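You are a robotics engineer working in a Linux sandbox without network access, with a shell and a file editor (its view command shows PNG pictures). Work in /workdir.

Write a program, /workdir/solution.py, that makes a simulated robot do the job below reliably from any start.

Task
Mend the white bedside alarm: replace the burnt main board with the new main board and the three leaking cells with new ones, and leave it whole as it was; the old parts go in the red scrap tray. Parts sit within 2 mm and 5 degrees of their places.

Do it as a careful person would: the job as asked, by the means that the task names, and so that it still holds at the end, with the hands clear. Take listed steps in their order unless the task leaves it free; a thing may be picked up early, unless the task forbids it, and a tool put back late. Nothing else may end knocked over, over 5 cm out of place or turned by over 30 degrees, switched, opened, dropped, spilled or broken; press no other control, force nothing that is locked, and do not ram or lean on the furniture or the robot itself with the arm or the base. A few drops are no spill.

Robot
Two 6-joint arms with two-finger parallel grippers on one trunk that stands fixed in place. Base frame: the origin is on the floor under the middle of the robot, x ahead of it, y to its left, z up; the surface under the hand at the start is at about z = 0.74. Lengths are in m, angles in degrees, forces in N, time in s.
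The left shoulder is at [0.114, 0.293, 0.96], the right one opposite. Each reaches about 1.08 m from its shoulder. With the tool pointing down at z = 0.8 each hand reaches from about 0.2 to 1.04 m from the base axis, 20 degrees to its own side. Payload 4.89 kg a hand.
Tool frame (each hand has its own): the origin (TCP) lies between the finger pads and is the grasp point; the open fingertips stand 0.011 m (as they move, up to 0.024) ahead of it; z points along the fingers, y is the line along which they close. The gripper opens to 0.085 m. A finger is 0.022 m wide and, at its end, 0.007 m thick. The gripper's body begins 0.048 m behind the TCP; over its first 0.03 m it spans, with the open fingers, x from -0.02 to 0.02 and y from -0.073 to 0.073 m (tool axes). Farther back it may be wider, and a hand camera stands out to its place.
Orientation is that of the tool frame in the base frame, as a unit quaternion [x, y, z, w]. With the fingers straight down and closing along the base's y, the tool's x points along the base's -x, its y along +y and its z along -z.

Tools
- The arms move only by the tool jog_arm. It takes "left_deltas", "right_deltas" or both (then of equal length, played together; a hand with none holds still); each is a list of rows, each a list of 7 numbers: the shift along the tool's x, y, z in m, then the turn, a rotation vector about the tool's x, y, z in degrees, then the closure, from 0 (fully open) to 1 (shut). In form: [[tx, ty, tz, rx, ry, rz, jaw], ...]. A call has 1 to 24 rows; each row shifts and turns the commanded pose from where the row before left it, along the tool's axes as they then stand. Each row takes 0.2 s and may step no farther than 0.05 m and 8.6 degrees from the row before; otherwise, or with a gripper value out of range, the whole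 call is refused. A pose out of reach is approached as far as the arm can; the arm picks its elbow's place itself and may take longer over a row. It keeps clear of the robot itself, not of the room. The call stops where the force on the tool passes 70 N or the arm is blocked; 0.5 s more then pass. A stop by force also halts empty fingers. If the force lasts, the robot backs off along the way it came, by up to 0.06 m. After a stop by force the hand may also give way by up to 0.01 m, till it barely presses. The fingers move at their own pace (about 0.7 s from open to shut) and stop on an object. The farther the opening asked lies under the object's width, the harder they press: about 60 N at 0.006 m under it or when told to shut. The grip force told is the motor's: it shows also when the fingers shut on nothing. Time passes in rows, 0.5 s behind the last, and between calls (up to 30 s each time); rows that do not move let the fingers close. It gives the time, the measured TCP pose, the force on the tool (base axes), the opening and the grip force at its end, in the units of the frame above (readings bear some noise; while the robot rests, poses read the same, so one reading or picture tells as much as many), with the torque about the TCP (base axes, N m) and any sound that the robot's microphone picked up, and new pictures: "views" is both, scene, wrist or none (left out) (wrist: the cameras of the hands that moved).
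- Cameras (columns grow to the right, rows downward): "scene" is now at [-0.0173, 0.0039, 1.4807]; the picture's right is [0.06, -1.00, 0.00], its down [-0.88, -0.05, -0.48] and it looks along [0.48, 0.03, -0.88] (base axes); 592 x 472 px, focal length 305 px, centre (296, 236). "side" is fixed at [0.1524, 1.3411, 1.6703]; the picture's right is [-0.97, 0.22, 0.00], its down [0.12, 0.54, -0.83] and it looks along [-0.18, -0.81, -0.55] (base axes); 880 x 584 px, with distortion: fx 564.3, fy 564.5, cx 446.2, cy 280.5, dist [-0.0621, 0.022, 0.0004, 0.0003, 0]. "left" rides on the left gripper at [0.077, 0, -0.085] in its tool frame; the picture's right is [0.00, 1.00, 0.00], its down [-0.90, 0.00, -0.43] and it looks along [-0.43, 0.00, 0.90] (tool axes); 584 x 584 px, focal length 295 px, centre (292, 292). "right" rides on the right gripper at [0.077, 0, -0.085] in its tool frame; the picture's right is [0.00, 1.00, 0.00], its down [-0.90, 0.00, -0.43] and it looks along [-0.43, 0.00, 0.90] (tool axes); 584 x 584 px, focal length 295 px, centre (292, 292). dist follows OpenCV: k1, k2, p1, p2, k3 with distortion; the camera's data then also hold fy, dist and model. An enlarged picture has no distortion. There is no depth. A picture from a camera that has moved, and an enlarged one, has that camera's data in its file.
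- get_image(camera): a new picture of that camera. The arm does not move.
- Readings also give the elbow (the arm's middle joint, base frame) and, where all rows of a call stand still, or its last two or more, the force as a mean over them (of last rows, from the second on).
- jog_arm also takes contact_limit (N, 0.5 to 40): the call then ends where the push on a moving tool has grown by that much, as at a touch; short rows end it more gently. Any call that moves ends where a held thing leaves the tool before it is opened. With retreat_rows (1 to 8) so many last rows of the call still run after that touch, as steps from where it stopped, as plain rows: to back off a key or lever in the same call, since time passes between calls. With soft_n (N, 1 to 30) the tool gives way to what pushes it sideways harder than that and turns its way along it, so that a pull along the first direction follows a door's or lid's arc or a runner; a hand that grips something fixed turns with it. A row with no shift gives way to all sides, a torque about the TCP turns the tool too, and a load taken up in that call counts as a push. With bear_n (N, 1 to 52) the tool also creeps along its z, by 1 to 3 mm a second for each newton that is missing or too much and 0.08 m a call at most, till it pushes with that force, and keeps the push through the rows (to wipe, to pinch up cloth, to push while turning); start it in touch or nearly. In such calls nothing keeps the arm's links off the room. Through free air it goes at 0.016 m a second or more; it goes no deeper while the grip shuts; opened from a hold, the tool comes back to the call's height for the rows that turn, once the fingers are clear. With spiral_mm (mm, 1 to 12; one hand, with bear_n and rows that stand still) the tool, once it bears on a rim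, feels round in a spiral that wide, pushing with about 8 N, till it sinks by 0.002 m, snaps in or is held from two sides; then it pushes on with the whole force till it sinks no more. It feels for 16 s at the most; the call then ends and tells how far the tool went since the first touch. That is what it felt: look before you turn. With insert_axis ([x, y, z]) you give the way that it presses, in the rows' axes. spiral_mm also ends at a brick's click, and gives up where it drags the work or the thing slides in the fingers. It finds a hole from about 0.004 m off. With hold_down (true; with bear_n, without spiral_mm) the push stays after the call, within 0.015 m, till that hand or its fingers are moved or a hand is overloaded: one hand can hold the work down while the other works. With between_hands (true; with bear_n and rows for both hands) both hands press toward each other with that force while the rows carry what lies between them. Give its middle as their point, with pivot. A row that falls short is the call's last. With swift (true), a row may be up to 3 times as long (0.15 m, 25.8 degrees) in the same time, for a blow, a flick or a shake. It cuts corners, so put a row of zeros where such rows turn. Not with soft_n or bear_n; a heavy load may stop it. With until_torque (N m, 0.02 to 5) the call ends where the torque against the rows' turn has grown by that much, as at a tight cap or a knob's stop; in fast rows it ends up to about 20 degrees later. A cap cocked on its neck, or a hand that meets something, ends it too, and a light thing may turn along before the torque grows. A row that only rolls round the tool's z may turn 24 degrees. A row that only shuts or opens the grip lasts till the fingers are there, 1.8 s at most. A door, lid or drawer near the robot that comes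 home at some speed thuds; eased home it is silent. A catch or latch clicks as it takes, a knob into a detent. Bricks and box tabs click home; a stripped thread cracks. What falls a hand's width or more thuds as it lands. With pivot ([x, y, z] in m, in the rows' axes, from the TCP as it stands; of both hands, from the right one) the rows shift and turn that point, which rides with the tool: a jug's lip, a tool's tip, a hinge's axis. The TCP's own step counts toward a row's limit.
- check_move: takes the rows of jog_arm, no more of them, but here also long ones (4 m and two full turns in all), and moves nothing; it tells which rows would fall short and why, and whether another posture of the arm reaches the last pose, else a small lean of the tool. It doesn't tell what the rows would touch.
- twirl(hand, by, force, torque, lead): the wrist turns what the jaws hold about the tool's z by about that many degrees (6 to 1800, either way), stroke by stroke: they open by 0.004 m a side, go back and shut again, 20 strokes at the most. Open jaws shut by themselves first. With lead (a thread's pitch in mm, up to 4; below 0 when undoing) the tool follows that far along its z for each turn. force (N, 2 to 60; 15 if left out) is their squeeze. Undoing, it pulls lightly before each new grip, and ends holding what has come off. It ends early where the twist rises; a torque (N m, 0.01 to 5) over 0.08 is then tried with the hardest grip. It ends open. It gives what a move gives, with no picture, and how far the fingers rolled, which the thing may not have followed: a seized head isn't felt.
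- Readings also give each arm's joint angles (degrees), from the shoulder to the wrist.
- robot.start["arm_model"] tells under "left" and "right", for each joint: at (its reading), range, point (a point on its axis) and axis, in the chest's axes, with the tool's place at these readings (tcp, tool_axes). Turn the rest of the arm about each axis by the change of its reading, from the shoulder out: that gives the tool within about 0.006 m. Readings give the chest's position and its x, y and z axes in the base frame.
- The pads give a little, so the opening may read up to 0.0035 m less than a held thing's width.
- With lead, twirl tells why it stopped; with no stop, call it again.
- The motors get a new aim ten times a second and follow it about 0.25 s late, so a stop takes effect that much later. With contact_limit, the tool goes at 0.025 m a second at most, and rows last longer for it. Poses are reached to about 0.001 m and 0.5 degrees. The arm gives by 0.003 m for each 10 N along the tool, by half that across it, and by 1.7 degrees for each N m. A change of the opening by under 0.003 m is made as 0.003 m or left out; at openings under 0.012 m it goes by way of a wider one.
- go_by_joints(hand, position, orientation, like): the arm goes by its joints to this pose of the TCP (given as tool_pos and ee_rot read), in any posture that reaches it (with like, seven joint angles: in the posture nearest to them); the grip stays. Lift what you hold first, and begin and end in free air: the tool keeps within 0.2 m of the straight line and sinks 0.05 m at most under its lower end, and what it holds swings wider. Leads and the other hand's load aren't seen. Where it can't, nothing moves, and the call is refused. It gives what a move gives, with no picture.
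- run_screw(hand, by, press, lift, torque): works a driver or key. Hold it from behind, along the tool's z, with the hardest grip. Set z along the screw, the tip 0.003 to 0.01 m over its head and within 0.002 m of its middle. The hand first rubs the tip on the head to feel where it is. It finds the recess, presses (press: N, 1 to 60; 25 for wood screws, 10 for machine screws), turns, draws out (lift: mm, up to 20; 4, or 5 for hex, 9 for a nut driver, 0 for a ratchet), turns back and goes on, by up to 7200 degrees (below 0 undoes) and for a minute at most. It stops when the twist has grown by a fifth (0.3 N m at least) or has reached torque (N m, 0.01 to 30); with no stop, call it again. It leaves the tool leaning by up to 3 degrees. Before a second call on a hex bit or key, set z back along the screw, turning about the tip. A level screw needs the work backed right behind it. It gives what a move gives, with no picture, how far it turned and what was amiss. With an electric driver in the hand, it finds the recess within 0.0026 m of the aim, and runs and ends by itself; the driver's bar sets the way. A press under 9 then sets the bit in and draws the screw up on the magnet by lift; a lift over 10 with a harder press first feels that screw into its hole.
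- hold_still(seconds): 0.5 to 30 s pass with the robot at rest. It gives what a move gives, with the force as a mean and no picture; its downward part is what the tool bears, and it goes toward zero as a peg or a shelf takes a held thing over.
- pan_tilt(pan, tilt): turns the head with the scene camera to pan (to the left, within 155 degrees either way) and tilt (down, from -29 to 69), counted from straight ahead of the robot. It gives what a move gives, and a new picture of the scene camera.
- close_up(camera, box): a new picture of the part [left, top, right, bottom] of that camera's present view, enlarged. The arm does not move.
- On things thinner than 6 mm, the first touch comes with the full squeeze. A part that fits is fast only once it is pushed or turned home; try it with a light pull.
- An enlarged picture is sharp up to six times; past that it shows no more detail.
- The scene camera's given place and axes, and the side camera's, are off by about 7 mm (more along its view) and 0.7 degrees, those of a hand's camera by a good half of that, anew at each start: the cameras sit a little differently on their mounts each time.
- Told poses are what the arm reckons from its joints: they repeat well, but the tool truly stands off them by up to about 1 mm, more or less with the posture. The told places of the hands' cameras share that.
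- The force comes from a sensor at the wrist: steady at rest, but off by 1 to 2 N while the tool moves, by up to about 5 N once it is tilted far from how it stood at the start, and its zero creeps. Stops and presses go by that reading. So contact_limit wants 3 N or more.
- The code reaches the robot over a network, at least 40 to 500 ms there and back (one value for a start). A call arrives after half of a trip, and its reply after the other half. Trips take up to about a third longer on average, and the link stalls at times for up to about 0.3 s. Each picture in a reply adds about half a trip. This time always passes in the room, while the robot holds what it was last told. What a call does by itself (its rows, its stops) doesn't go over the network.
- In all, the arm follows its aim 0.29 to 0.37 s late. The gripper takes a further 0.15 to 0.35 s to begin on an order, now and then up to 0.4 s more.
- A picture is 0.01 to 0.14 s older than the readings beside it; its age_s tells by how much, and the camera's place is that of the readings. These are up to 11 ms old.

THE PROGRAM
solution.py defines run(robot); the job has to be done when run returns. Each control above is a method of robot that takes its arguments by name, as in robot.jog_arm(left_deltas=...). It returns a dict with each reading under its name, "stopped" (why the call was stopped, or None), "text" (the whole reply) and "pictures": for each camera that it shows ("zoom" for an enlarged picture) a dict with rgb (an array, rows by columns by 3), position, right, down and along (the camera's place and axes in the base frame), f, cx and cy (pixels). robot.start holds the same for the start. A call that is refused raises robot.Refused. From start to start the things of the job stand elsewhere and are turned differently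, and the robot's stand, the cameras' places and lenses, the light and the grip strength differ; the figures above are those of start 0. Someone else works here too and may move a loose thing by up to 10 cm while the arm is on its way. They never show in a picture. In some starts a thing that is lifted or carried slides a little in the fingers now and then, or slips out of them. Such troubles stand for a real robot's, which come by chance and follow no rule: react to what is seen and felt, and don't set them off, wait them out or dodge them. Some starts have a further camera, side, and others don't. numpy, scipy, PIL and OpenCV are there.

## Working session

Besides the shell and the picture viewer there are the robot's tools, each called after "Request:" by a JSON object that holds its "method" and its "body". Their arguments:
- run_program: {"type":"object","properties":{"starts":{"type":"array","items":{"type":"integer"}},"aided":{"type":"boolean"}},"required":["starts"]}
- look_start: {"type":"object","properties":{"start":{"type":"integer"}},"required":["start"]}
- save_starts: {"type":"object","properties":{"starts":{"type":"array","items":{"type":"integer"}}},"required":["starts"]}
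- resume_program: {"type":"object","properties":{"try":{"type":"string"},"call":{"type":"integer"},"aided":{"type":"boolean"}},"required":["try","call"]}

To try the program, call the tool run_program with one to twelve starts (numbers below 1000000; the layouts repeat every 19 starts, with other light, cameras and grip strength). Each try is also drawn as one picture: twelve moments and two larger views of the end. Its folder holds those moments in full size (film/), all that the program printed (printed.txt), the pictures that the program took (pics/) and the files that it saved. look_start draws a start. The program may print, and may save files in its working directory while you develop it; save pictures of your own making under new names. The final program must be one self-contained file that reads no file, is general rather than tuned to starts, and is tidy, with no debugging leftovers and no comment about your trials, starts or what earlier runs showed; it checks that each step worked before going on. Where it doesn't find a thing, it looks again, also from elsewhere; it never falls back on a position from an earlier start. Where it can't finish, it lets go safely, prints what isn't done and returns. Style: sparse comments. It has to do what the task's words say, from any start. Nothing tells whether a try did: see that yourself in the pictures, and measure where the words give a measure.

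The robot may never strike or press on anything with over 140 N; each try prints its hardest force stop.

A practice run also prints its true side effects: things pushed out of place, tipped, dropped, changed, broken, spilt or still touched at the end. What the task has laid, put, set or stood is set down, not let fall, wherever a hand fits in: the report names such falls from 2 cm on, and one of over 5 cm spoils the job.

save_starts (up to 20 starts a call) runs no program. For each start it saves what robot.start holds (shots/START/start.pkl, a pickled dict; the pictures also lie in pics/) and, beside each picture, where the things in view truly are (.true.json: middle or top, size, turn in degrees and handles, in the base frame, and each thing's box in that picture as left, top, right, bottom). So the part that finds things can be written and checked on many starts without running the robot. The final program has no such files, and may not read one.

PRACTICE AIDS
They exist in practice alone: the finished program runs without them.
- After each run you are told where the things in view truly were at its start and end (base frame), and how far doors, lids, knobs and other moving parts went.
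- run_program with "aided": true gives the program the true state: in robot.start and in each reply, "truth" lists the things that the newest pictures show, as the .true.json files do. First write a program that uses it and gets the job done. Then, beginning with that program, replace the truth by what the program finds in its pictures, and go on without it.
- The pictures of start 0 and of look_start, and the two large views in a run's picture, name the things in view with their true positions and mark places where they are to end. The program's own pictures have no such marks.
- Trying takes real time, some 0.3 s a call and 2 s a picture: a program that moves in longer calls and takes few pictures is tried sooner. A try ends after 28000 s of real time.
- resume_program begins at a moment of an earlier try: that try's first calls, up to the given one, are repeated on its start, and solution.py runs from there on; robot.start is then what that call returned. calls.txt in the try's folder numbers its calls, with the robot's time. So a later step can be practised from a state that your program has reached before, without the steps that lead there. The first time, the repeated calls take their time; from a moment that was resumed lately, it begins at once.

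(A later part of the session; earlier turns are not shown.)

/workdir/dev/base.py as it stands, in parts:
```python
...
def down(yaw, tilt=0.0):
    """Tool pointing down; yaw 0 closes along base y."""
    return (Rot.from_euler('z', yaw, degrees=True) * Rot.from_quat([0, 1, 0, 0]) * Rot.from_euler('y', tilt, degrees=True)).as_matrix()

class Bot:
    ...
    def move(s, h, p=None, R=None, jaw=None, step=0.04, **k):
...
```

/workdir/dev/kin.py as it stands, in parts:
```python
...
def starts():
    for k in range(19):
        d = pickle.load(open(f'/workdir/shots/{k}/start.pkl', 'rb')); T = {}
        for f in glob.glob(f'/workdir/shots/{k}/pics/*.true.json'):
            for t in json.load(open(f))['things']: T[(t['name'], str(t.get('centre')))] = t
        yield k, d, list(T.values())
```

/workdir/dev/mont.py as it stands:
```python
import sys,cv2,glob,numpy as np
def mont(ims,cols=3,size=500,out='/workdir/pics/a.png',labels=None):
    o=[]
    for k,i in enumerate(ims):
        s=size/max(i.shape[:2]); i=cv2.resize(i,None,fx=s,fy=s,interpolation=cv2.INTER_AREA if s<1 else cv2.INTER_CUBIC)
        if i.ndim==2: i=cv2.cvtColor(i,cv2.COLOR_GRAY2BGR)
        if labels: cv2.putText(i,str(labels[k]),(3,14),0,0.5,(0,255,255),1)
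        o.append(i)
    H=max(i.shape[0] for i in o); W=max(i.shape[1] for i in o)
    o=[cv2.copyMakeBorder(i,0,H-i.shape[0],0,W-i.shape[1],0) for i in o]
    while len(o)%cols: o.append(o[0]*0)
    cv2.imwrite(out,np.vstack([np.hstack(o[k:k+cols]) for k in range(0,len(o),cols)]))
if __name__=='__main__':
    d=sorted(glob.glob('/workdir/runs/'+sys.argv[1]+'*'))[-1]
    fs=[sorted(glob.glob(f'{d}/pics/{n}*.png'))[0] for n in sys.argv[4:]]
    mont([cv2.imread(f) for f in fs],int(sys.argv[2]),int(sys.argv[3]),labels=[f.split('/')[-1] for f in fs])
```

Request:
{"method": "run_program", "body": {"starts": [1,3,5,6,7,9,10,11], "aided": true}}

```text
start 1: the program ran to its end; ended at 76 s after 48 calls; force stops 0; side effects: ck case is still touched; ck back is still touched; ck cell old2 is still touched; picture: runs/013_start1/film.png
truly, at the start (base frame, m): clock front case middle [0.413, 0.158, 0.759], turned -134.0 degrees; new main board middle [0.34, -0.017, 0.764], turned -90.0 degrees; clock back shell middle [0.411, 0.159, 0.775], turned -134.0 degrees; new cell middle [0.283, 0.007, 0.756], turned 2.0 degrees; new cell middle [0.232, -0.16, 0.745], turned -164.0 degrees; new cell middle [0.432, -0.248, 0.745], turned 157.0 degrees; battery bay lid middle [0.402, 0.149, 0.785], turned -134.0 degrees; red scrap tray top [0.49, -0.082, 0.755], turned -90.0 degrees; scrap tray middle [0.49, -0.082, 0.764], turned -90.0 degrees; teal t-shirt middle [0.594, 0.637, 0.776], its own corners (two of the hem, then the upper outer ends) [[0.539, 0.592, 0.741], [0.576, 0.708, 0.741], [0.517, 0.637, 0.744], [0.618, 0.557, 0.741]], the middle of its top edge [0.553, 0.557, 0.762], 14% lying open; leaflet middle [0.783, 0.143, 0.873], turned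 -95.0 degrees; project board middle [0.415, 0.123, 0.75], turned -90.0 degrees; folded grey t-shirt middle [0.664, -0.441, 0.769], turned -89.0 degrees; folded grey t-shirt middle [0.681, -0.436, 0.749], turned -91.0 degrees; banana plug middle [0.454, 0.748, 0.746], turned 180.0 degrees
truly, at the end (base frame, m): clock front case middle [0.414, 0.158, 0.759], turned -134.0 degrees; new main board middle [0.34, -0.017, 0.764], turned -90.0 degrees; clock back shell middle [0.412, 0.159, 0.774], turned -134.0 degrees; new cell middle [0.283, 0.007, 0.756], turned 2.0 degrees; new cell middle [0.232, -0.16, 0.745], turned -164.0 degrees; new cell middle [0.432, -0.248, 0.745], turned 157.0 degrees; battery bay lid middle [0.344, 0.205, 0.758], turned -134.0 degrees; leaking cell middle [0.419, 0.166, 0.784], turned -134.0 degrees; leaking cell middle [0.403, 0.149, 0.784], turned -134.0 degrees; leaking cell middle [0.386, 0.131, 0.784], turned -134.0 degrees; red scrap tray top [0.49, -0.082, 0.755], turned -90.0 degrees; project board middle [0.415, 0.123, 0.75], turned -90.0 degrees; scrap tray middle [0.49, -0.082, 0.764], turned -90.0 degrees; leaflet middle [0.783, 0.143, 0.873], turned -95.0 degrees
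[[-1.1, -4.0, 33.1], 52.1, np.float64(0.0), 'lid 13.6/6', 'cell 7.3/6', 'in 10.5/10'] [2.2, -2.3, 32.4]

start 3: the program ran to its end; ended at 83 s after 45 calls; force stops 0; side effects: ck case is still touched; ck back is still touched; ck cell old2 is still touched; picture: runs/013_start3/film.png
truly, at the start (base frame, m): clock front case middle [0.451, 0.073, 0.759], turned -128.0 degrees; new main board middle [0.426, -0.076, 0.764], turned -96.0 degrees; clock back shell middle [0.45, 0.075, 0.775], turned -128.0 degrees; new cell middle [0.41, -0.17, 0.756], turned 8.0 degrees; new cell middle [0.351, -0.183, 0.756], turned 17.0 degrees; new cell middle [0.431, -0.235, 0.756], turned -114.0 degrees; battery bay lid middle [0.441, 0.064, 0.785], turned -128.0 degrees; red scrap tray top [0.568, -0.157, 0.755], turned -96.0 degrees; scrap tray middle [0.568, -0.157, 0.764], turned -96.0 degrees; teal t-shirt middle [0.644, 0.587, 0.776], its own corners (two of the hem, then the upper outer ends) [[0.589, 0.542, 0.741], [0.626, 0.658, 0.741], [0.567, 0.587, 0.744], [0.668, 0.507, 0.741]], the middle of its top edge [0.603, 0.507, 0.762], 14% lying open; project board middle [0.515, 0.055, 0.75], turned -96.0 degrees; leaflet middle [0.852, 0.146, 0.873], turned -88.0 degrees
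truly, at the end (base frame, m): clock front case middle [0.453, 0.073, 0.759], turned -128.0 degrees; new main board middle [0.426, -0.076, 0.764], turned -96.0 degrees; clock back shell middle [0.451, 0.074, 0.774], turned -128.0 degrees; new cell middle [0.411, -0.17, 0.756], turned 8.0 degrees; new cell middle [0.351, -0.183, 0.756], turned 17.0 degrees; new cell middle [0.431, -0.235, 0.756], turned -114.0 degrees; battery bay lid middle [0.378, 0.113, 0.758], turned -128.0 degrees; leaking cell middle [0.458, 0.082, 0.784], turned -128.0 degrees; leaking cell middle [0.443, 0.063, 0.784], turned -128.0 degrees; leaking cell middle [0.428, 0.044, 0.784], turned -128.0 degrees; red scrap tray top [0.568, -0.157, 0.755], turned -96.0 degrees; project board middle [0.515, 0.055, 0.75], turned -96.0 degrees; scrap tray middle [0.568, -0.157, 0.764], turned -96.0 degrees; leaflet middle [0.852, 0.146, 0.873], turned -88.0 degrees
[[-6.8, 0.2, 32.4], 59.6, np.float64(0.0), 'lid 8.1/5', 'cell 7.7/5', 'in 11.7/9'] [0.4, -0.9, 30.4]

start 5: the program ran to its end; ended at 64 s after 44 calls; force stops 0; side effects: ck case is still touched; ck back is still touched; ck cell old2 is still touched; picture: runs/013_start5/film.png
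truly, at the start (base frame, m): clock front case middle [0.395, 0.15, 0.759], turned -96.0 degrees; new main board middle [0.345, -0.067, 0.764], turned -89.0 degrees; clock back shell middle [0.393, 0.15, 0.775], turned -96.0 degrees; new cell middle [0.288, -0.159, 0.756], turned 100.0 degrees; new cell middle [0.419, 0.017, 0.756], turned 129.0 degrees; new cell middle [0.37, -0.26, 0.745], turned -89.0 degrees; battery bay lid middle [0.391, 0.136, 0.785], turned -96.0 degrees; red scrap tray top [0.496, -0.13, 0.755], turned -89.0 degrees; scrap tray middle [0.496, -0.13, 0.764], turned -89.0 degrees; leaflet middle [0.754, 0.058, 0.873], turned -85.0 degrees; project board middle [0.417, 0.074, 0.75], turned -89.0 degrees; teal t-shirt middle [0.594, 0.587, 0.776], its own corners (two of the hem, then the upper outer ends) [[0.539, 0.542, 0.741], [0.576, 0.658, 0.741], [0.517, 0.587, 0.744], [0.618, 0.507, 0.741]], the middle of its top edge [0.553, 0.507, 0.762], 14% lying open
truly, at the end (base frame, m): clock front case middle [0.396, 0.15, 0.759], turned -96.0 degrees; new main board middle [0.345, -0.067, 0.764], turned -89.0 degrees; clock back shell middle [0.394, 0.15, 0.774], turned -96.0 degrees; new cell middle [0.288, -0.159, 0.756], turned 100.0 degrees; new cell middle [0.419, 0.017, 0.756], turned 129.0 degrees; new cell middle [0.37, -0.26, 0.745], turned -89.0 degrees; battery bay lid middle [0.314, 0.144, 0.758], turned -96.0 degrees; leaking cell middle [0.395, 0.16, 0.784], turned -96.0 degrees; leaking cell middle [0.393, 0.136, 0.784], turned -96.0 degrees; leaking cell middle [0.391, 0.112, 0.785], turned -96.0 degrees; red scrap tray top [0.496, -0.13, 0.755], turned -89.0 degrees; project board middle [0.417, 0.074, 0.75], turned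 -89.0 degrees; scrap tray middle [0.496, -0.13, 0.764], turned -89.0 degrees; leaflet middle [0.754, 0.058, 0.873], turned -85.0 degrees; teal t-shirt middle [0.594, 0.587, 0.776], its own corners (two of the hem, then the upper outer ends) [[0.539, 0.542, 0.741], [0.576, 0.658, 0.741], [0.517, 0.587, 0.744], [0.618, 0.507, 0.741]], the middle of its top edge [0.553, 0.507, 0.762], 14% lying open
[[-2.2, -1.4, 36.4], 57.8, np.float64(0.0004), 'lid 6.8/4', 'cell 8.4/5', 'in 8.1/8'] [0.3, -0.2, 34.1]

start 6: the program ran to its end; ended at 65 s after 45 calls; force stops 0; side effects: ck case is still touched; ck back is still touched; ck cell old2 is still touched; picture: runs/013_start6/film.png
truly, at the start (base frame, m): clock front case middle [0.518, 0.081, 0.759], turned -106.0 degrees; new main board middle [0.355, -0.087, 0.764], turned -91.0 degrees; clock back shell middle [0.517, 0.081, 0.775], turned -106.0 degrees; new cell middle [0.417, 0.065, 0.756], turned -44.0 degrees; new cell middle [0.408, -0.021, 0.756], turned 100.0 degrees; new cell middle [0.28, -0.256, 0.756], turned -40.0 degrees; battery bay lid middle [0.513, 0.068, 0.785], turned -106.0 degrees; red scrap tray top [0.504, -0.155, 0.755], turned -91.0 degrees; leaflet middle [0.786, 0.125, 0.873], turned -70.0 degrees; scrap tray middle [0.504, -0.155, 0.764], turned -91.0 degrees; teal t-shirt middle [0.594, 0.587, 0.776], its own corners (two of the hem, then the upper outer ends) [[0.539, 0.542, 0.741], [0.576, 0.658, 0.741], [0.517, 0.587, 0.744], [0.618, 0.507, 0.741]], the middle of its top edge [0.553, 0.507, 0.762], 14% lying open; folded grey t-shirt middle [0.664, -0.491, 0.769], turned -89.0 degrees; folded grey t-shirt middle [0.681, -0.486, 0.749], turned -91.0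 degrees; project board middle [0.433, 0.051, 0.75], turned -91.0 degrees
truly, at the end (base frame, m): clock front case middle [0.52, 0.081, 0.759], turned -106.0 degrees; new main board middle [0.355, -0.087, 0.764], turned -91.0 degrees; clock back shell middle [0.519, 0.081, 0.774], turned -105.0 degrees; new cell middle [0.417, 0.065, 0.756], turned -44.0 degrees; new cell middle [0.408, -0.021, 0.756], turned 100.0 degrees; new cell middle [0.28, -0.256, 0.756], turned -40.0 degrees; battery bay lid middle [0.437, 0.091, 0.764], turned -106.0 degrees; leaking cell middle [0.521, 0.091, 0.784], turned -105.0 degrees; leaking cell middle [0.515, 0.068, 0.784], turned -106.0 degrees; leaking cell middle [0.508, 0.044, 0.785], turned -106.0 degrees; red scrap tray top [0.504, -0.155, 0.755], turned -91.0 degrees; project board middle [0.433, 0.051, 0.75], turned -91.0 degrees; scrap tray middle [0.504, -0.155, 0.764], turned -91.0 degrees; leaflet middle [0.786, 0.125, 0.873], turned -70.0 degrees; teal t-shirt middle [0.594, 0.587, 0.776], its own corners (two of the hem, then the upper outer ends) [[0.539, 0.542, 0.741], [0.576, 0.658, 0.741], [0.517, 0.587, 0.744], [0.618, 0.507, 0.741]], the middle of its top edge [0.553, 0.507, 0.762], 14% lying open
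[[-4.0, -4.0, 29.2], 51.7, np.float64(-0.0002), 'lid 11.1/7', 'cell 4.5/2', 'in 8.4/9'] [0.5, -4.8, 28.2]

start 7: the program ran to its end; ended at 73 s after 44 calls; force stops 0; side effects: ck case is still touched; ck back is still touched; ck cell old2 is still touched; picture: runs/013_start7/film.png
truly, at the start (base frame, m): clock front case middle [0.463, 0.172, 0.759], turned -72.0 degrees; new main board middle [0.34, -0.017, 0.764], turned -90.0 degrees; clock back shell middle [0.462, 0.171, 0.775], turned -72.0 degrees; new cell middle [0.245, -0.086, 0.745], turned 1.0 degrees; new cell middle [0.25, -0.037, 0.754], turned 102.0 degrees; new cell middle [0.268, -0.254, 0.745], turned -174.0 degrees; battery bay lid middle [0.466, 0.158, 0.785], turned -72.0 degrees; red scrap tray top [0.496, -0.037, 0.755], turned -86.0 degrees; scrap tray middle [0.496, -0.037, 0.764], turned -86.0 degrees; teal t-shirt middle [0.594, 0.637, 0.776], its own corners (two of the hem, then the upper outer ends) [[0.539, 0.592, 0.741], [0.576, 0.708, 0.741], [0.517, 0.637, 0.744], [0.618, 0.557, 0.741]], the middle of its top edge [0.553, 0.557, 0.762], 14% lying open; project board middle [0.415, 0.123, 0.75], turned -90.0 degrees; leaflet middle [0.791, 0.172, 0.873], turned -100.0 degrees; banana plug middle [0.454, 0.748, 0.746], turned 180.0 degrees; banana plug middle [0.416, 0.748, 0.746], turned 180.0 degrees
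truly, at the end (base frame, m): clock front case middle [0.464, 0.171, 0.759], turned -72.0 degrees; new main board middle [0.34, -0.017, 0.764], turned -90.0 degrees; clock back shell middle [0.462, 0.171, 0.774], turned -72.0 degrees; new cell middle [0.245, -0.086, 0.745], turned 1.0 degrees; new cell middle [0.249, -0.037, 0.754], turned 103.0 degrees; new cell middle [0.268, -0.254, 0.745], turned -174.0 degrees; battery bay lid middle [0.39, 0.132, 0.758], turned -72.0 degrees; leaking cell middle [0.459, 0.18, 0.784], turned -72.0 degrees; leaking cell middle [0.467, 0.157, 0.784], turned -72.0 degrees; leaking cell middle [0.474, 0.135, 0.784], turned -72.0 degrees; red scrap tray top [0.496, -0.037, 0.755], turned -86.0 degrees; project board middle [0.415, 0.123, 0.75], turned -90.0 degrees; scrap tray middle [0.496, -0.037, 0.764], turned -86.0 degrees; leaflet middle [0.791, 0.172, 0.873], turned -100.0 degrees; teal t-shirt middle [0.594, 0.637, 0.776], its own corners (two of the hem, then the upper outer ends) [[0.539, 0.592, 0.741], [0.576, 0.708, 0.741], [0.517, 0.637, 0.744], [0.618, 0.557, 0.741]], the middle of its top edge [0.553, 0.557, 0.762], 14% lying open
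[[0.4, 2.2, 29.3], 44.8, np.float64(0.0006), 'lid 8.4/4', 'cell 3.6/4', 'in 4.2/9'] [-1.9, 3.3, 23.4]

start 9: the program ran to its end; ended at 70 s after 46 calls; force stops 0; side effects: ck case is still touched; ck back is still touched; ck cell old2 is still touched; picture: runs/013_start9/film.png
truly, at the start (base frame, m): clock front case middle [0.376, 0.032, 0.759], turned -111.0 degrees; new main board middle [0.341, -0.132, 0.764], turned -91.0 degrees; clock back shell middle [0.374, 0.033, 0.775], turned -111.0 degrees; new cell middle [0.266, -0.219, 0.756], turned 25.0 degrees; new cell middle [0.249, -0.114, 0.753], turned 97.0 degrees; new cell middle [0.309, -0.294, 0.756], turned 20.0 degrees; battery bay lid middle [0.369, 0.02, 0.785], turned -111.0 degrees; red scrap tray top [0.49, -0.199, 0.755], turned -91.0 degrees; scrap tray middle [0.49, -0.199, 0.764], turned -91.0 degrees; leaflet middle [0.807, 0.135, 0.873], turned -71.0 degrees; project board middle [0.419, 0.007, 0.75], turned -91.0 degrees; folded grey t-shirt middle [0.664, -0.541, 0.769], turned -89.0 degrees; folded grey t-shirt middle [0.681, -0.536, 0.749], turned -91.0 degrees
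truly, at the end (base frame, m): clock front case middle [0.378, 0.032, 0.759], turned -111.0 degrees; new main board middle [0.341, -0.132, 0.764], turned -91.0 degrees; clock back shell middle [0.376, 0.032, 0.774], turned -111.0 degrees; new cell middle [0.266, -0.219, 0.756], turned 25.0 degrees; new cell middle [0.249, -0.114, 0.753], turned 97.0 degrees; new cell middle [0.309, -0.294, 0.756], turned 20.0 degrees; battery bay lid middle [0.294, 0.049, 0.758], turned -111.0 degrees; leaking cell middle [0.38, 0.042, 0.784], turned -111.0 degrees; leaking cell middle [0.371, 0.019, 0.784], turned -111.0 degrees; leaking cell middle [0.363, -0.003, 0.784], turned -111.0 degrees; red scrap tray top [0.49, -0.199, 0.755], turned -91.0 degrees; project board middle [0.419, 0.007, 0.75], turned -91.0 degrees; scrap tray middle [0.49, -0.199, 0.764], turned -91.0 degrees; leaflet middle [0.807, 0.135, 0.873], turned -71.0 degrees
[[-3.1, -0.1, 32.6], 43.5, np.float64(0.0002), 'lid 10.8/7', 'cell 9.8/5', 'in 9.0/8'] [1.3, -3.2, 28.6]

start 10: the program ran to its end; ended at 65 s after 45 calls; force stops 0; side effects: ck case is still touched; ck back is still touched; ck cell old2 is still touched; picture: runs/013_start10/film.png
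truly, at the start (base frame, m): clock front case middle [0.503, 0.149, 0.759], turned -122.0 degrees; new main board middle [0.501, 0.022, 0.764], turned -90.0 degrees; clock back shell middle [0.501, 0.15, 0.775], turned -122.0 degrees; new cell middle [0.377, -0.075, 0.745], turned -9.0 degrees; new cell middle [0.456, -0.022, 0.756], turned 179.0 degrees; new cell middle [0.464, -0.14, 0.756], turned 175.0 degrees; battery bay lid middle [0.494, 0.138, 0.785], turned -122.0 degrees; red scrap tray top [0.651, -0.043, 0.755], turned -90.0 degrees; leaflet middle [0.943, 0.269, 0.873], turned -94.0 degrees; teal t-shirt middle [0.743, 0.687, 0.776], its own corners (two of the hem, then the upper outer ends) [[0.688, 0.642, 0.741], [0.726, 0.758, 0.741], [0.667, 0.687, 0.744], [0.768, 0.607, 0.741]], the middle of its top edge [0.703, 0.607, 0.762], 14% lying open; scrap tray middle [0.651, -0.043, 0.764], turned -90.0 degrees; project board middle [0.576, 0.162, 0.75], turned -90.0 degrees
truly, at the end (base frame, m): clock front case middle [0.503, 0.149, 0.759], turned -122.0 degrees; new main board middle [0.501, 0.022, 0.764], turned -90.0 degrees; clock back shell middle [0.502, 0.15, 0.774], turned -122.0 degrees; new cell middle [0.377, -0.075, 0.745], turned -9.0 degrees; new cell middle [0.456, -0.022, 0.756], turned 179.0 degrees; new cell middle [0.464, -0.14, 0.756], turned 175.0 degrees; battery bay lid middle [0.426, 0.181, 0.758], turned -122.0 degrees; leaking cell middle [0.507, 0.158, 0.784], turned -122.0 degrees; leaking cell middle [0.494, 0.138, 0.784], turned -122.0 degrees; leaking cell middle [0.482, 0.118, 0.785], turned -122.0 degrees; red scrap tray top [0.651, -0.043, 0.755], turned -90.0 degrees; project board middle [0.577, 0.162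, 0.75], turned -90.0 degrees; scrap tray middle [0.651, -0.043, 0.764], turned -90.0 degrees; leaflet middle [0.943, 0.269, 0.873], turned -94.0 degrees
[[-1.0, -1.7, 25.6], 43.3, np.float64(0.0009), 'lid 12.9/8', 'cell 5.6/4', 'in 4.8/7'] [-0.8, -0.2, 23.8]

start 11: the program ran to its end; ended at 70 s after 48 calls; force stops 0; side effects: ck case is still touched; ck back is still touched; ck cell old2 is still touched; picture: runs/013_start11/film.png
truly, at the start (base frame, m): clock front case middle [0.525, 0.193, 0.759], turned -109.0 degrees; new main board middle [0.39, -0.017, 0.764], turned -90.0 degrees; clock back shell middle [0.524, 0.193, 0.775], turned -109.0 degrees; new cell middle [0.322, -0.051, 0.756], turned 103.0 degrees; new cell middle [0.535, 0.047, 0.756], turned -150.0 degrees; new cell middle [0.431, -0.206, 0.745], turned 84.0 degrees; battery bay lid middle [0.519, 0.18, 0.785], turned -109.0 degrees; red scrap tray top [0.54, -0.082, 0.755], turned -90.0 degrees; scrap tray middle [0.54, -0.082, 0.764], turned -90.0 degrees; teal t-shirt middle [0.644, 0.637, 0.776], its own corners (two of the hem, then the upper outer ends) [[0.589, 0.592, 0.741], [0.626, 0.708, 0.741], [0.567, 0.637, 0.744], [0.668, 0.557, 0.741]], the middle of its top edge [0.603, 0.557, 0.762], 14% lying open; leaflet middle [0.842, 0.069, 0.873], turned -107.0 degrees; project board middle [0.465, 0.123, 0.75], turned -90.0 degrees; banana plug middle [0.504, 0.748, 0.746], turned 180.0 degrees; banana plug middle [0.466, 0.748, 0.746], turned 180.0 degrees
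truly, at the end (base frame, m): clock front case middle [0.526, 0.193, 0.759], turned -109.0 degrees; new main board middle [0.39, -0.017, 0.764], turned -90.0 degrees; clock back shell middle [0.525, 0.194, 0.774], turned -109.0 degrees; new cell middle [0.322, -0.051, 0.756], turned 103.0 degrees; new cell middle [0.535, 0.047, 0.756], turned -150.0 degrees; battery bay lid middle [0.443, 0.207, 0.758], turned -109.0 degrees; leaking cell middle [0.528, 0.203, 0.784], turned -109.0 degrees; leaking cell middle [0.52, 0.18, 0.784], turned -109.0 degrees; leaking cell middle [0.512, 0.157, 0.785], turned -109.0 degrees; red scrap tray top [0.54, -0.082, 0.755], turned -90.0 degrees; project board middle [0.465, 0.123, 0.75], turned -90.0 degrees; scrap tray middle [0.54, -0.082, 0.764], turned -90.0 degrees; leaflet middle [0.842, 0.069, 0.873], turned -107.0 degrees; teal t-shirt middle [0.644, 0.637, 0.776], its own corners (two of the hem, then the upper outer ends) [[0.589, 0.592, 0.741], [0.626, 0.708, 0.741], [0.567, 0.637, 0.744], [0.668, 0.557, 0.741]], the middle of its top edge [0.603, 0.557, 0.762], 14% lying open
[[-4.7, -1.4, 34.1], 49.7, np.float64(0.0001), 'lid 15.9/10', 'cell 5.7/4', 'in 7.4/9'] [-3.9, 0.8, 34.3]
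```

```bash
cd /workdir
cat dev/base.py > solution.py; cat >> solution.py <<'E'
def shot(robot, cam, pic, pts, out, tag, margin=6):
    d = np.array(pts) - pic['position']
    z = d @ pic['along']; u = pic['cx'] + pic['f'] * (d @ pic['right']) / z; v = pic['cy'] + pic['f'] * (d @ pic['down']) / z
    H, W = pic['rgb'].shape[:2]
    box = [int(max(0, u.min() - margin)), int(max(0, v.min() - margin)), int(min(W, u.max() + margin)), int(min(H, v.max() + margin))]
    r = robot.close_up(camera=cam, box=box); out.append((tag, r['pictures']['zoom']))
def run(robot):
    import pickle
    b = Bot(robot); out = []
    T = robot.start['truth']
    b.move('right', [0.42, -0.48, 1.05], down(0)); b.move('left', [0.42, 0.58, 1.05], down(0))
    r = robot.pan_tilt(pan=0, tilt=58); pic = r['pictures']['scene']; out.append(('scene', pic)); T = r['truth']
    for y0, y1 in ((-0.42, -0.08), (-0.12, 0.22), (0.18, 0.56)):
        shot(robot, 'scene', pic, [[x, y, 0.751] for x in (0.2, 0.76) for y in (y0, y1)], out, 'tile', 0)
    def view(h, c, yaw, height, rad, tag):
        R = down(yaw); b.move(h, np.array(c) + [0, 0, height] - R @ np.array([0.077, 0, -0.085]), R, views='wrist')
        pic = b.last['pictures'][h]; out.append((tag + '_wide', pic))
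        shot(robot, h, pic, [np.array(c) + [rad * np.cos(a), rad * np.sin(a), 0] for a in np.arange(12) * np.pi / 6], out, tag)
    c = [t for t in T if t['name'] == 'clock back shell'][0]
    b.move('right', [0.45, -0.1, 0.95], down(30))
    for a in (90, 180, 0): view('right', c['centre'], c['yaw'] + a, 0.22, 0.085, 'clock')
    b.move('right', None, down(0))
    for t in T:
        if t['name'] == 'new main board': view('right', t['centre'], 0, 0.165, 0.04, 'board')
        if t['name'] == 'new cell': view('right', t['centre'], 0, 0.165, 0.04, 'cell')
        if t['name'] == 'scrap tray':
            R = down(0); b.move('right', np.array(t['centre']) + [0, 0, 0.15] - R @ np.array([0.077, 0, -0.085]), R, views='wrist'); out.append(('tray_wide', b.last['pictures']['right']))
    pickle.dump((T, out), open('data.pkl', 'wb'))
E
```

```text
(no output)
```

Request:
{"method": "run_program", "body": {"starts": [1,2,3,7,12,14], "aided": true}}

```text
start 1: the program ran to its end; ended at 31 s after 22 calls; force stops 0; side effects: none; picture: runs/014_start1/film.png
truly, at the start (base frame, m): clock front case middle [0.413, 0.158, 0.759], turned -134.0 degrees; new main board middle [0.34, -0.017, 0.764], turned -90.0 degrees; clock back shell middle [0.411, 0.159, 0.775], turned -134.0 degrees; new cell middle [0.283, 0.007, 0.756], turned 2.0 degrees; new cell middle [0.232, -0.16, 0.745], turned -164.0 degrees; new cell middle [0.432, -0.248, 0.745], turned 157.0 degrees; battery bay lid middle [0.402, 0.149, 0.785], turned -134.0 degrees; red scrap tray top [0.49, -0.082, 0.755], turned -90.0 degrees; scrap tray middle [0.49, -0.082, 0.764], turned -90.0 degrees; teal t-shirt middle [0.594, 0.637, 0.776], its own corners (two of the hem, then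 the upper outer ends) [[0.539, 0.592, 0.741], [0.576, 0.708, 0.741], [0.517, 0.637, 0.744], [0.618, 0.557, 0.741]], the middle of its top edge [0.553, 0.557, 0.762], 14% lying open; leaflet middle [0.783, 0.143, 0.873], turned -95.0 degrees; project board middle [0.415, 0.123, 0.75], turned -90.0 degrees; folded grey t-shirt middle [0.664, -0.441, 0.769], turned -89.0 degrees; folded grey t-shirt middle [0.681, -0.436, 0.749], turned -91.0 degrees; banana plug middle [0.454, 0.748, 0.746], turned 180.0 degrees
truly, at the end (base frame, m): clock front case middle [0.413, 0.158, 0.759], turned -134.0 degrees; new main board middle [0.34, -0.017, 0.764], turned -90.0 degrees; clock back shell middle [0.411, 0.159, 0.775], turned -134.0 degrees; new cell middle [0.283, 0.007, 0.756], turned 2.0 degrees; new cell middle [0.232, -0.16, 0.745], turned -164.0 degrees; new cell middle [0.432, -0.248, 0.745], turned 157.0 degrees; battery bay lid middle [0.402, 0.149, 0.785], turned -134.0 degrees; red scrap tray top [0.49, -0.082, 0.755], turned -90.0 degrees; project board middle [0.415, 0.123, 0.75], turned -90.0 degrees; scrap tray middle [0.49, -0.082, 0.764], turned -90.0 degrees; teal t-shirt middle [0.594, 0.637, 0.776], its own corners (two of the hem, then the upper outer ends) [[0.539, 0.592, 0.741], [0.576, 0.708, 0.741], [0.517, 0.637, 0.744], [0.618, 0.557, 0.741]], the middle of its top edge [0.553, 0.557, 0.762], 14% lying open; banana plug middle [0.454, 0.748, 0.746], turned 180.0 degrees; leaflet middle [0.783, 0.143, 0.873], turned -95.0 degrees

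start 2: the program ran to its end; ended at 40 s after 22 calls; force stops 0; side effects: none; picture: runs/014_start2/film.png
truly, at the start (base frame, m): clock front case middle [0.382, 0.146, 0.759], turned -57.0 degrees; new main board middle [0.34, -0.067, 0.764], turned -90.0 degrees; clock back shell middle [0.38, 0.145, 0.775], turned -57.0 degrees; new cell middle [0.463, 0.031, 0.756], turned -76.0 degrees; new cell middle [0.425, -0.019, 0.756], turned -77.0 degrees; new cell middle [0.309, -0.308, 0.745], turned -134.0 degrees; battery bay lid middle [0.388, 0.133, 0.785], turned -57.0 degrees; red scrap tray top [0.49, -0.132, 0.755], turned -90.0 degrees; teal t-shirt middle [0.593, 0.587, 0.776], its own corners (two of the hem, then the upper outer ends) [[0.538, 0.542, 0.741], [0.576, 0.658, 0.741], [0.517, 0.587, 0.744], [0.618, 0.507, 0.741]], the middle of its top edge [0.553, 0.507, 0.762], 14% lying open; scrap tray middle [0.49, -0.132, 0.764], turned -90.0 degrees; leaflet middle [0.798, -0.024, 0.873], turned -89.0 degrees; banana plug middle [0.454, 0.698, 0.746], turned -180.0 degrees; project board middle [0.415, 0.073, 0.75], turned -90.0 degrees; banana plug middle [0.416, 0.698, 0.746], turned -180.0 degrees; banana plug middle [0.374, 0.698, 0.746], turned -180.0 degrees
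truly, at the end (base frame, m): clock front case middle [0.382, 0.146, 0.759], turned -57.0 degrees; new main board middle [0.34, -0.067, 0.764], turned -90.0 degrees; clock back shell middle [0.38, 0.145, 0.775], turned -57.0 degrees; new cell middle [0.463, 0.031, 0.756], turned -76.0 degrees; new cell middle [0.425, -0.019, 0.756], turned -77.0 degrees; new cell middle [0.309, -0.308, 0.745], turned -134.0 degrees; battery bay lid middle [0.388, 0.133, 0.785], turned -57.0 degrees; red scrap tray top [0.49, -0.132, 0.755], turned -90.0 degrees; scrap tray middle [0.49, -0.132, 0.764], turned -90.0 degrees; banana plug middle [0.374, -0.551, 0.746], turned 0.0 degrees; banana plug middle [0.416, -0.551, 0.746], turned 0.0 degrees; banana plug middle [0.336, -0.551, 0.746], turned 0.0 degrees; banana plug middle [0.454, -0.551, 0.746], turned 0.0 degrees; jack plug middle [0.294, -0.552, 0.746], turned 0.0 degrees; jack plug middle [0.256, -0.552, 0.746], turned 0.0 degrees; teal t-shirt middle [0.593, 0.587, 0.776], its own corners (two of the hem, then the upper outer ends) [[0.538, 0.542, 0.741], [0.576, 0.658, 0.741], [0.517, 0.587, 0.744], [0.618, 0.507, 0.741]], the middle of its top edge [0.553, 0.507, 0.762], 14% lying open

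start 3: the program ran to its end; ended at 43 s after 22 calls; force stops 0; side effects: none; picture: runs/014_start3/film.png
truly, at the start (base frame, m): clock front case middle [0.451, 0.073, 0.759], turned -128.0 degrees; new main board middle [0.426, -0.076, 0.764], turned -96.0 degrees; clock back shell middle [0.45, 0.075, 0.775], turned -128.0 degrees; new cell middle [0.41, -0.17, 0.756], turned 8.0 degrees; new cell middle [0.351, -0.183, 0.756], turned 17.0 degrees; new cell middle [0.431, -0.235, 0.756], turned -114.0 degrees; battery bay lid middle [0.441, 0.064, 0.785], turned -128.0 degrees; red scrap tray top [0.568, -0.157, 0.755], turned -96.0 degrees; scrap tray middle [0.568, -0.157, 0.764], turned -96.0 degrees; teal t-shirt middle [0.644, 0.587, 0.776], its own corners (two of the hem, then the upper outer ends) [[0.589, 0.542, 0.741], [0.626, 0.658, 0.741], [0.567, 0.587, 0.744], [0.668, 0.507, 0.741]], the middle of its top edge [0.603, 0.507, 0.762], 14% lying open; project board middle [0.515, 0.055, 0.75], turned -96.0 degrees; leaflet middle [0.852, 0.146, 0.873], turned -88.0 degrees
truly, at the end (base frame, m): clock front case middle [0.451, 0.073, 0.759], turned -128.0 degrees; new main board middle [0.426, -0.076, 0.764], turned -96.0 degrees; clock back shell middle [0.45, 0.075, 0.775], turned -128.0 degrees; new cell middle [0.41, -0.17, 0.756], turned 8.0 degrees; new cell middle [0.351, -0.183, 0.756], turned 17.0 degrees; new cell middle [0.431, -0.235, 0.756], turned -114.0 degrees; battery bay lid middle [0.441, 0.064, 0.785], turned -128.0 degrees; red scrap tray top [0.568, -0.157, 0.755], turned -96.0 degrees; scrap tray middle [0.568, -0.157, 0.764], turned -96.0 degrees; project board middle [0.515, 0.055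, 0.75], turned -96.0 degrees; banana plug middle [0.424, 0.698, 0.746], turned 180.0 degrees; banana plug middle [0.386, 0.698, 0.746], turned -180.0 degrees; banana plug middle [0.466, 0.698, 0.746], turned 180.0 degrees; folded grey t-shirt middle [0.714, -0.491, 0.769], turned -89.0 degrees; banana plug middle [0.466, -0.552, 0.746], turned 0.0 degrees; banana plug middle [0.344, 0.698, 0.746], turned 180.0 degrees

start 7: the program ran to its end; ended at 38 s after 22 calls; force stops 0; side effects: none; picture: runs/014_start7/film.png
truly, at the start (base frame, m): clock front case middle [0.463, 0.172, 0.759], turned -72.0 degrees; new main board middle [0.34, -0.017, 0.764], turned -90.0 degrees; clock back shell middle [0.462, 0.171, 0.775], turned -72.0 degrees; new cell middle [0.245, -0.086, 0.745], turned 1.0 degrees; new cell middle [0.25, -0.037, 0.754], turned 102.0 degrees; new cell middle [0.268, -0.254, 0.745], turned -174.0 degrees; battery bay lid middle [0.466, 0.158, 0.785], turned -72.0 degrees; red scrap tray top [0.496, -0.037, 0.755], turned -86.0 degrees; scrap tray middle [0.496, -0.037, 0.764], turned -86.0 degrees; teal t-shirt middle [0.594, 0.637, 0.776], its own corners (two of the hem, then the upper outer ends) [[0.539, 0.592, 0.741], [0.576, 0.708, 0.741], [0.517, 0.637, 0.744], [0.618, 0.557, 0.741]], the middle of its top edge [0.553, 0.557, 0.762], 14% lying open; project board middle [0.415, 0.123, 0.75], turned -90.0 degrees; leaflet middle [0.791, 0.172, 0.873], turned -100.0 degrees; banana plug middle [0.454, 0.748, 0.746], turned 180.0 degrees; banana plug middle [0.416, 0.748, 0.746], turned 180.0 degrees
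truly, at the end (base frame, m): clock front case middle [0.463, 0.172, 0.759], turned -72.0 degrees; new main board middle [0.34, -0.017, 0.764], turned -90.0 degrees; clock back shell middle [0.462, 0.171, 0.775], turned -72.0 degrees; new cell middle [0.245, -0.086, 0.745], turned 1.0 degrees; new cell middle [0.25, -0.037, 0.754], turned 102.0 degrees; new cell middle [0.268, -0.254, 0.745], turned -174.0 degrees; battery bay lid middle [0.466, 0.158, 0.785], turned -72.0 degrees; red scrap tray top [0.496, -0.037, 0.755], turned -86.0 degrees; banana plug middle [0.336, -0.502, 0.746], turned 0.0 degrees; jack plug middle [0.294, -0.503, 0.746], turned 0.0 degrees; banana plug middle [0.374, -0.502, 0.746], turned 0.0 degrees; banana plug middle [0.416, -0.502, 0.746], turned 0.0 degrees; scrap tray middle [0.496, -0.037, 0.764], turned -86.0 degrees; jack plug middle [0.256, -0.503, 0.746], turned 0.0 degrees; banana plug middle [0.454, -0.502, 0.746], turned 0.0 degrees; teal t-shirt middle [0.594, 0.637, 0.776], its own corners (two of the hem, then the upper outer ends) [[0.539, 0.592, 0.741], [0.576, 0.708, 0.741], [0.517, 0.637, 0.744], [0.618, 0.557, 0.741]], the middle of its top edge [0.553, 0.557, 0.762], 14% lying open

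start 12: the program ran to its end; ended at 39 s after 22 calls; force stops 0; side effects: none; picture: runs/014_start12/film.png
truly, at the start (base frame, m): clock front case middle [0.387, 0.168, 0.759], turned -134.0 degrees; new main board middle [0.344, -0.054, 0.764], turned -91.0 degrees; clock back shell middle [0.386, 0.169, 0.775], turned -134.0 degrees; new cell middle [0.268, -0.058, 0.756], turned -54.0 degrees; new cell middle [0.248, -0.226, 0.753], turned 87.0 degrees; new cell middle [0.315, -0.243, 0.753], turned 16.0 degrees; battery bay lid middle [0.376, 0.159, 0.785], turned -134.0 degrees; red scrap tray top [0.496, -0.045, 0.755], turned 139.0 degrees; scrap tray middle [0.496, -0.045, 0.764], turned 139.0 degrees; teal t-shirt middle [0.594, 0.587, 0.776], its own corners (two of the hem, then the upper outer ends) [[0.539, 0.542, 0.741], [0.576, 0.658, 0.741], [0.517, 0.587, 0.744], [0.618, 0.507, 0.741]], the middle of its top edge [0.553, 0.507, 0.762], 14% lying open; project board middle [0.422, 0.084, 0.75], turned -91.0 degrees; leaflet middle [0.745, 0.201, 0.873], turned -89.0 degrees; banana plug middle [0.454, 0.698, 0.746], turned 180.0 degrees; banana plug middle [0.416, 0.698, 0.746], turned 180.0 degrees; banana plug middle [0.374, 0.698, 0.746], turned 180.0 degrees; banana plug middle [0.336, 0.698, 0.746], turned -180.0 degrees
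truly, at the end (base frame, m): clock front case middle [0.387, 0.168, 0.759], turned -134.0 degrees; new main board middle [0.344, -0.054, 0.764], turned -91.0 degrees; clock back shell middle [0.386, 0.169, 0.775], turned -134.0 degrees; new cell middle [0.268, -0.058, 0.756], turned -54.0 degrees; new cell middle [0.248, -0.226, 0.753], turned 87.0 degrees; new cell middle [0.315, -0.243, 0.753], turned 16.0 degrees; battery bay lid middle [0.376, 0.159, 0.785], turned -134.0 degrees; red scrap tray top [0.496, -0.045, 0.755], turned 139.0 degrees; scrap tray middle [0.496, -0.045, 0.764], turned 139.0 degrees; banana plug middle [0.374, -0.552, 0.746], turned 0.0 degrees; banana plug middle [0.416, -0.552, 0.746], turned 0.0 degrees; teal t-shirt middle [0.594, 0.587, 0.776], its own corners (two of the hem, then the upper outer ends) [[0.539, 0.542, 0.741], [0.576, 0.658, 0.741], [0.517, 0.587, 0.744], [0.618, 0.507, 0.741]], the middle of its top edge [0.553, 0.507, 0.762], 14% lying open; banana plug middle [0.416, 0.698, 0.746], turned 180.0 degrees; banana plug middle [0.454, 0.698, 0.746], turned 180.0 degrees; banana plug middle [0.336, -0.552, 0.746], turned 0.0 degrees; banana plug middle [0.454, -0.552, 0.746], turned 0.0 degrees

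start 14: the program ran to its end; ended at 25 s after 22 calls; force stops 0; side effects: none; picture: runs/014_start14/film.png
truly, at the start (base frame, m): clock front case middle [0.449, 0.279, 0.759], turned -98.0 degrees; new main board middle [0.34, 0.033, 0.764], turned -90.0 degrees; clock back shell middle [0.447, 0.28, 0.775], turned -98.0 degrees; new cell middle [0.391, 0.09, 0.756], turned 151.0 degrees; new cell middle [0.247, -0.057, 0.753], turned 69.0 degrees; new cell middle [0.444, -0.191, 0.745], turned 143.0 degrees; battery bay lid middle [0.445, 0.266, 0.785], turned -98.0 degrees; red scrap tray top [0.49, -0.032, 0.755], turned -90.0 degrees; scrap tray middle [0.49, -0.032, 0.764], turned -90.0 degrees; teal t-shirt middle [0.594, 0.687, 0.776], its own corners (two of the hem, then the upper outer ends) [[0.539, 0.642, 0.741], [0.576, 0.758, 0.741], [0.517, 0.687, 0.744], [0.618, 0.607, 0.741]], the middle of its top edge [0.553, 0.607, 0.762], 14% lying open; leaflet middle [0.803, 0.169, 0.873], turned -83.0 degrees; project board middle [0.415, 0.173, 0.75], turned -90.0 degrees; banana plug middle [0.454, 0.798, 0.746], turned 180.0 degrees; banana plug middle [0.416, 0.798, 0.746], turned 180.0 degrees; banana plug middle [0.374, 0.798, 0.746], turned 180.0 degrees; banana plug middle [0.336, 0.798, 0.746], turned -180.0 degrees
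truly, at the end (base frame, m): clock front case middle [0.449, 0.279, 0.759], turned -98.0 degrees; new main board middle [0.34, 0.033, 0.764], turned -90.0 degrees; clock back shell middle [0.447, 0.28, 0.775], turned -98.0 degrees; new cell middle [0.391, 0.09, 0.756], turned 151.0 degrees; new cell middle [0.247, -0.057, 0.753], turned 69.0 degrees; new cell middle [0.444, -0.191, 0.745], turned 143.0 degrees; battery bay lid middle [0.445, 0.266, 0.785], turned -98.0 degrees; red scrap tray top [0.49, -0.032, 0.755], turned -90.0 degrees; project board middle [0.415, 0.173, 0.75], turned -90.0 degrees; scrap tray middle [0.49, -0.032, 0.764], turned -90.0 degrees; teal t-shirt middle [0.594, 0.687, 0.776], its own corners (two of the hem, then the upper outer ends) [[0.539, 0.642, 0.741], [0.576, 0.758, 0.741], [0.517, 0.687, 0.744], [0.618, 0.607, 0.741]], the middle of its top edge [0.553, 0.607, 0.762], 14% lying open; leaflet middle [0.803, 0.169, 0.873], turned -83.0 degrees; banana plug middle [0.416, 0.798, 0.746], turned 180.0 degrees; banana plug middle [0.454, 0.798, 0.746], turned 180.0 degrees; banana plug middle [0.374, 0.798, 0.746], turned 180.0 degrees; banana plug middle [0.336, 0.798, 0.746], turned -180.0 degrees
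```

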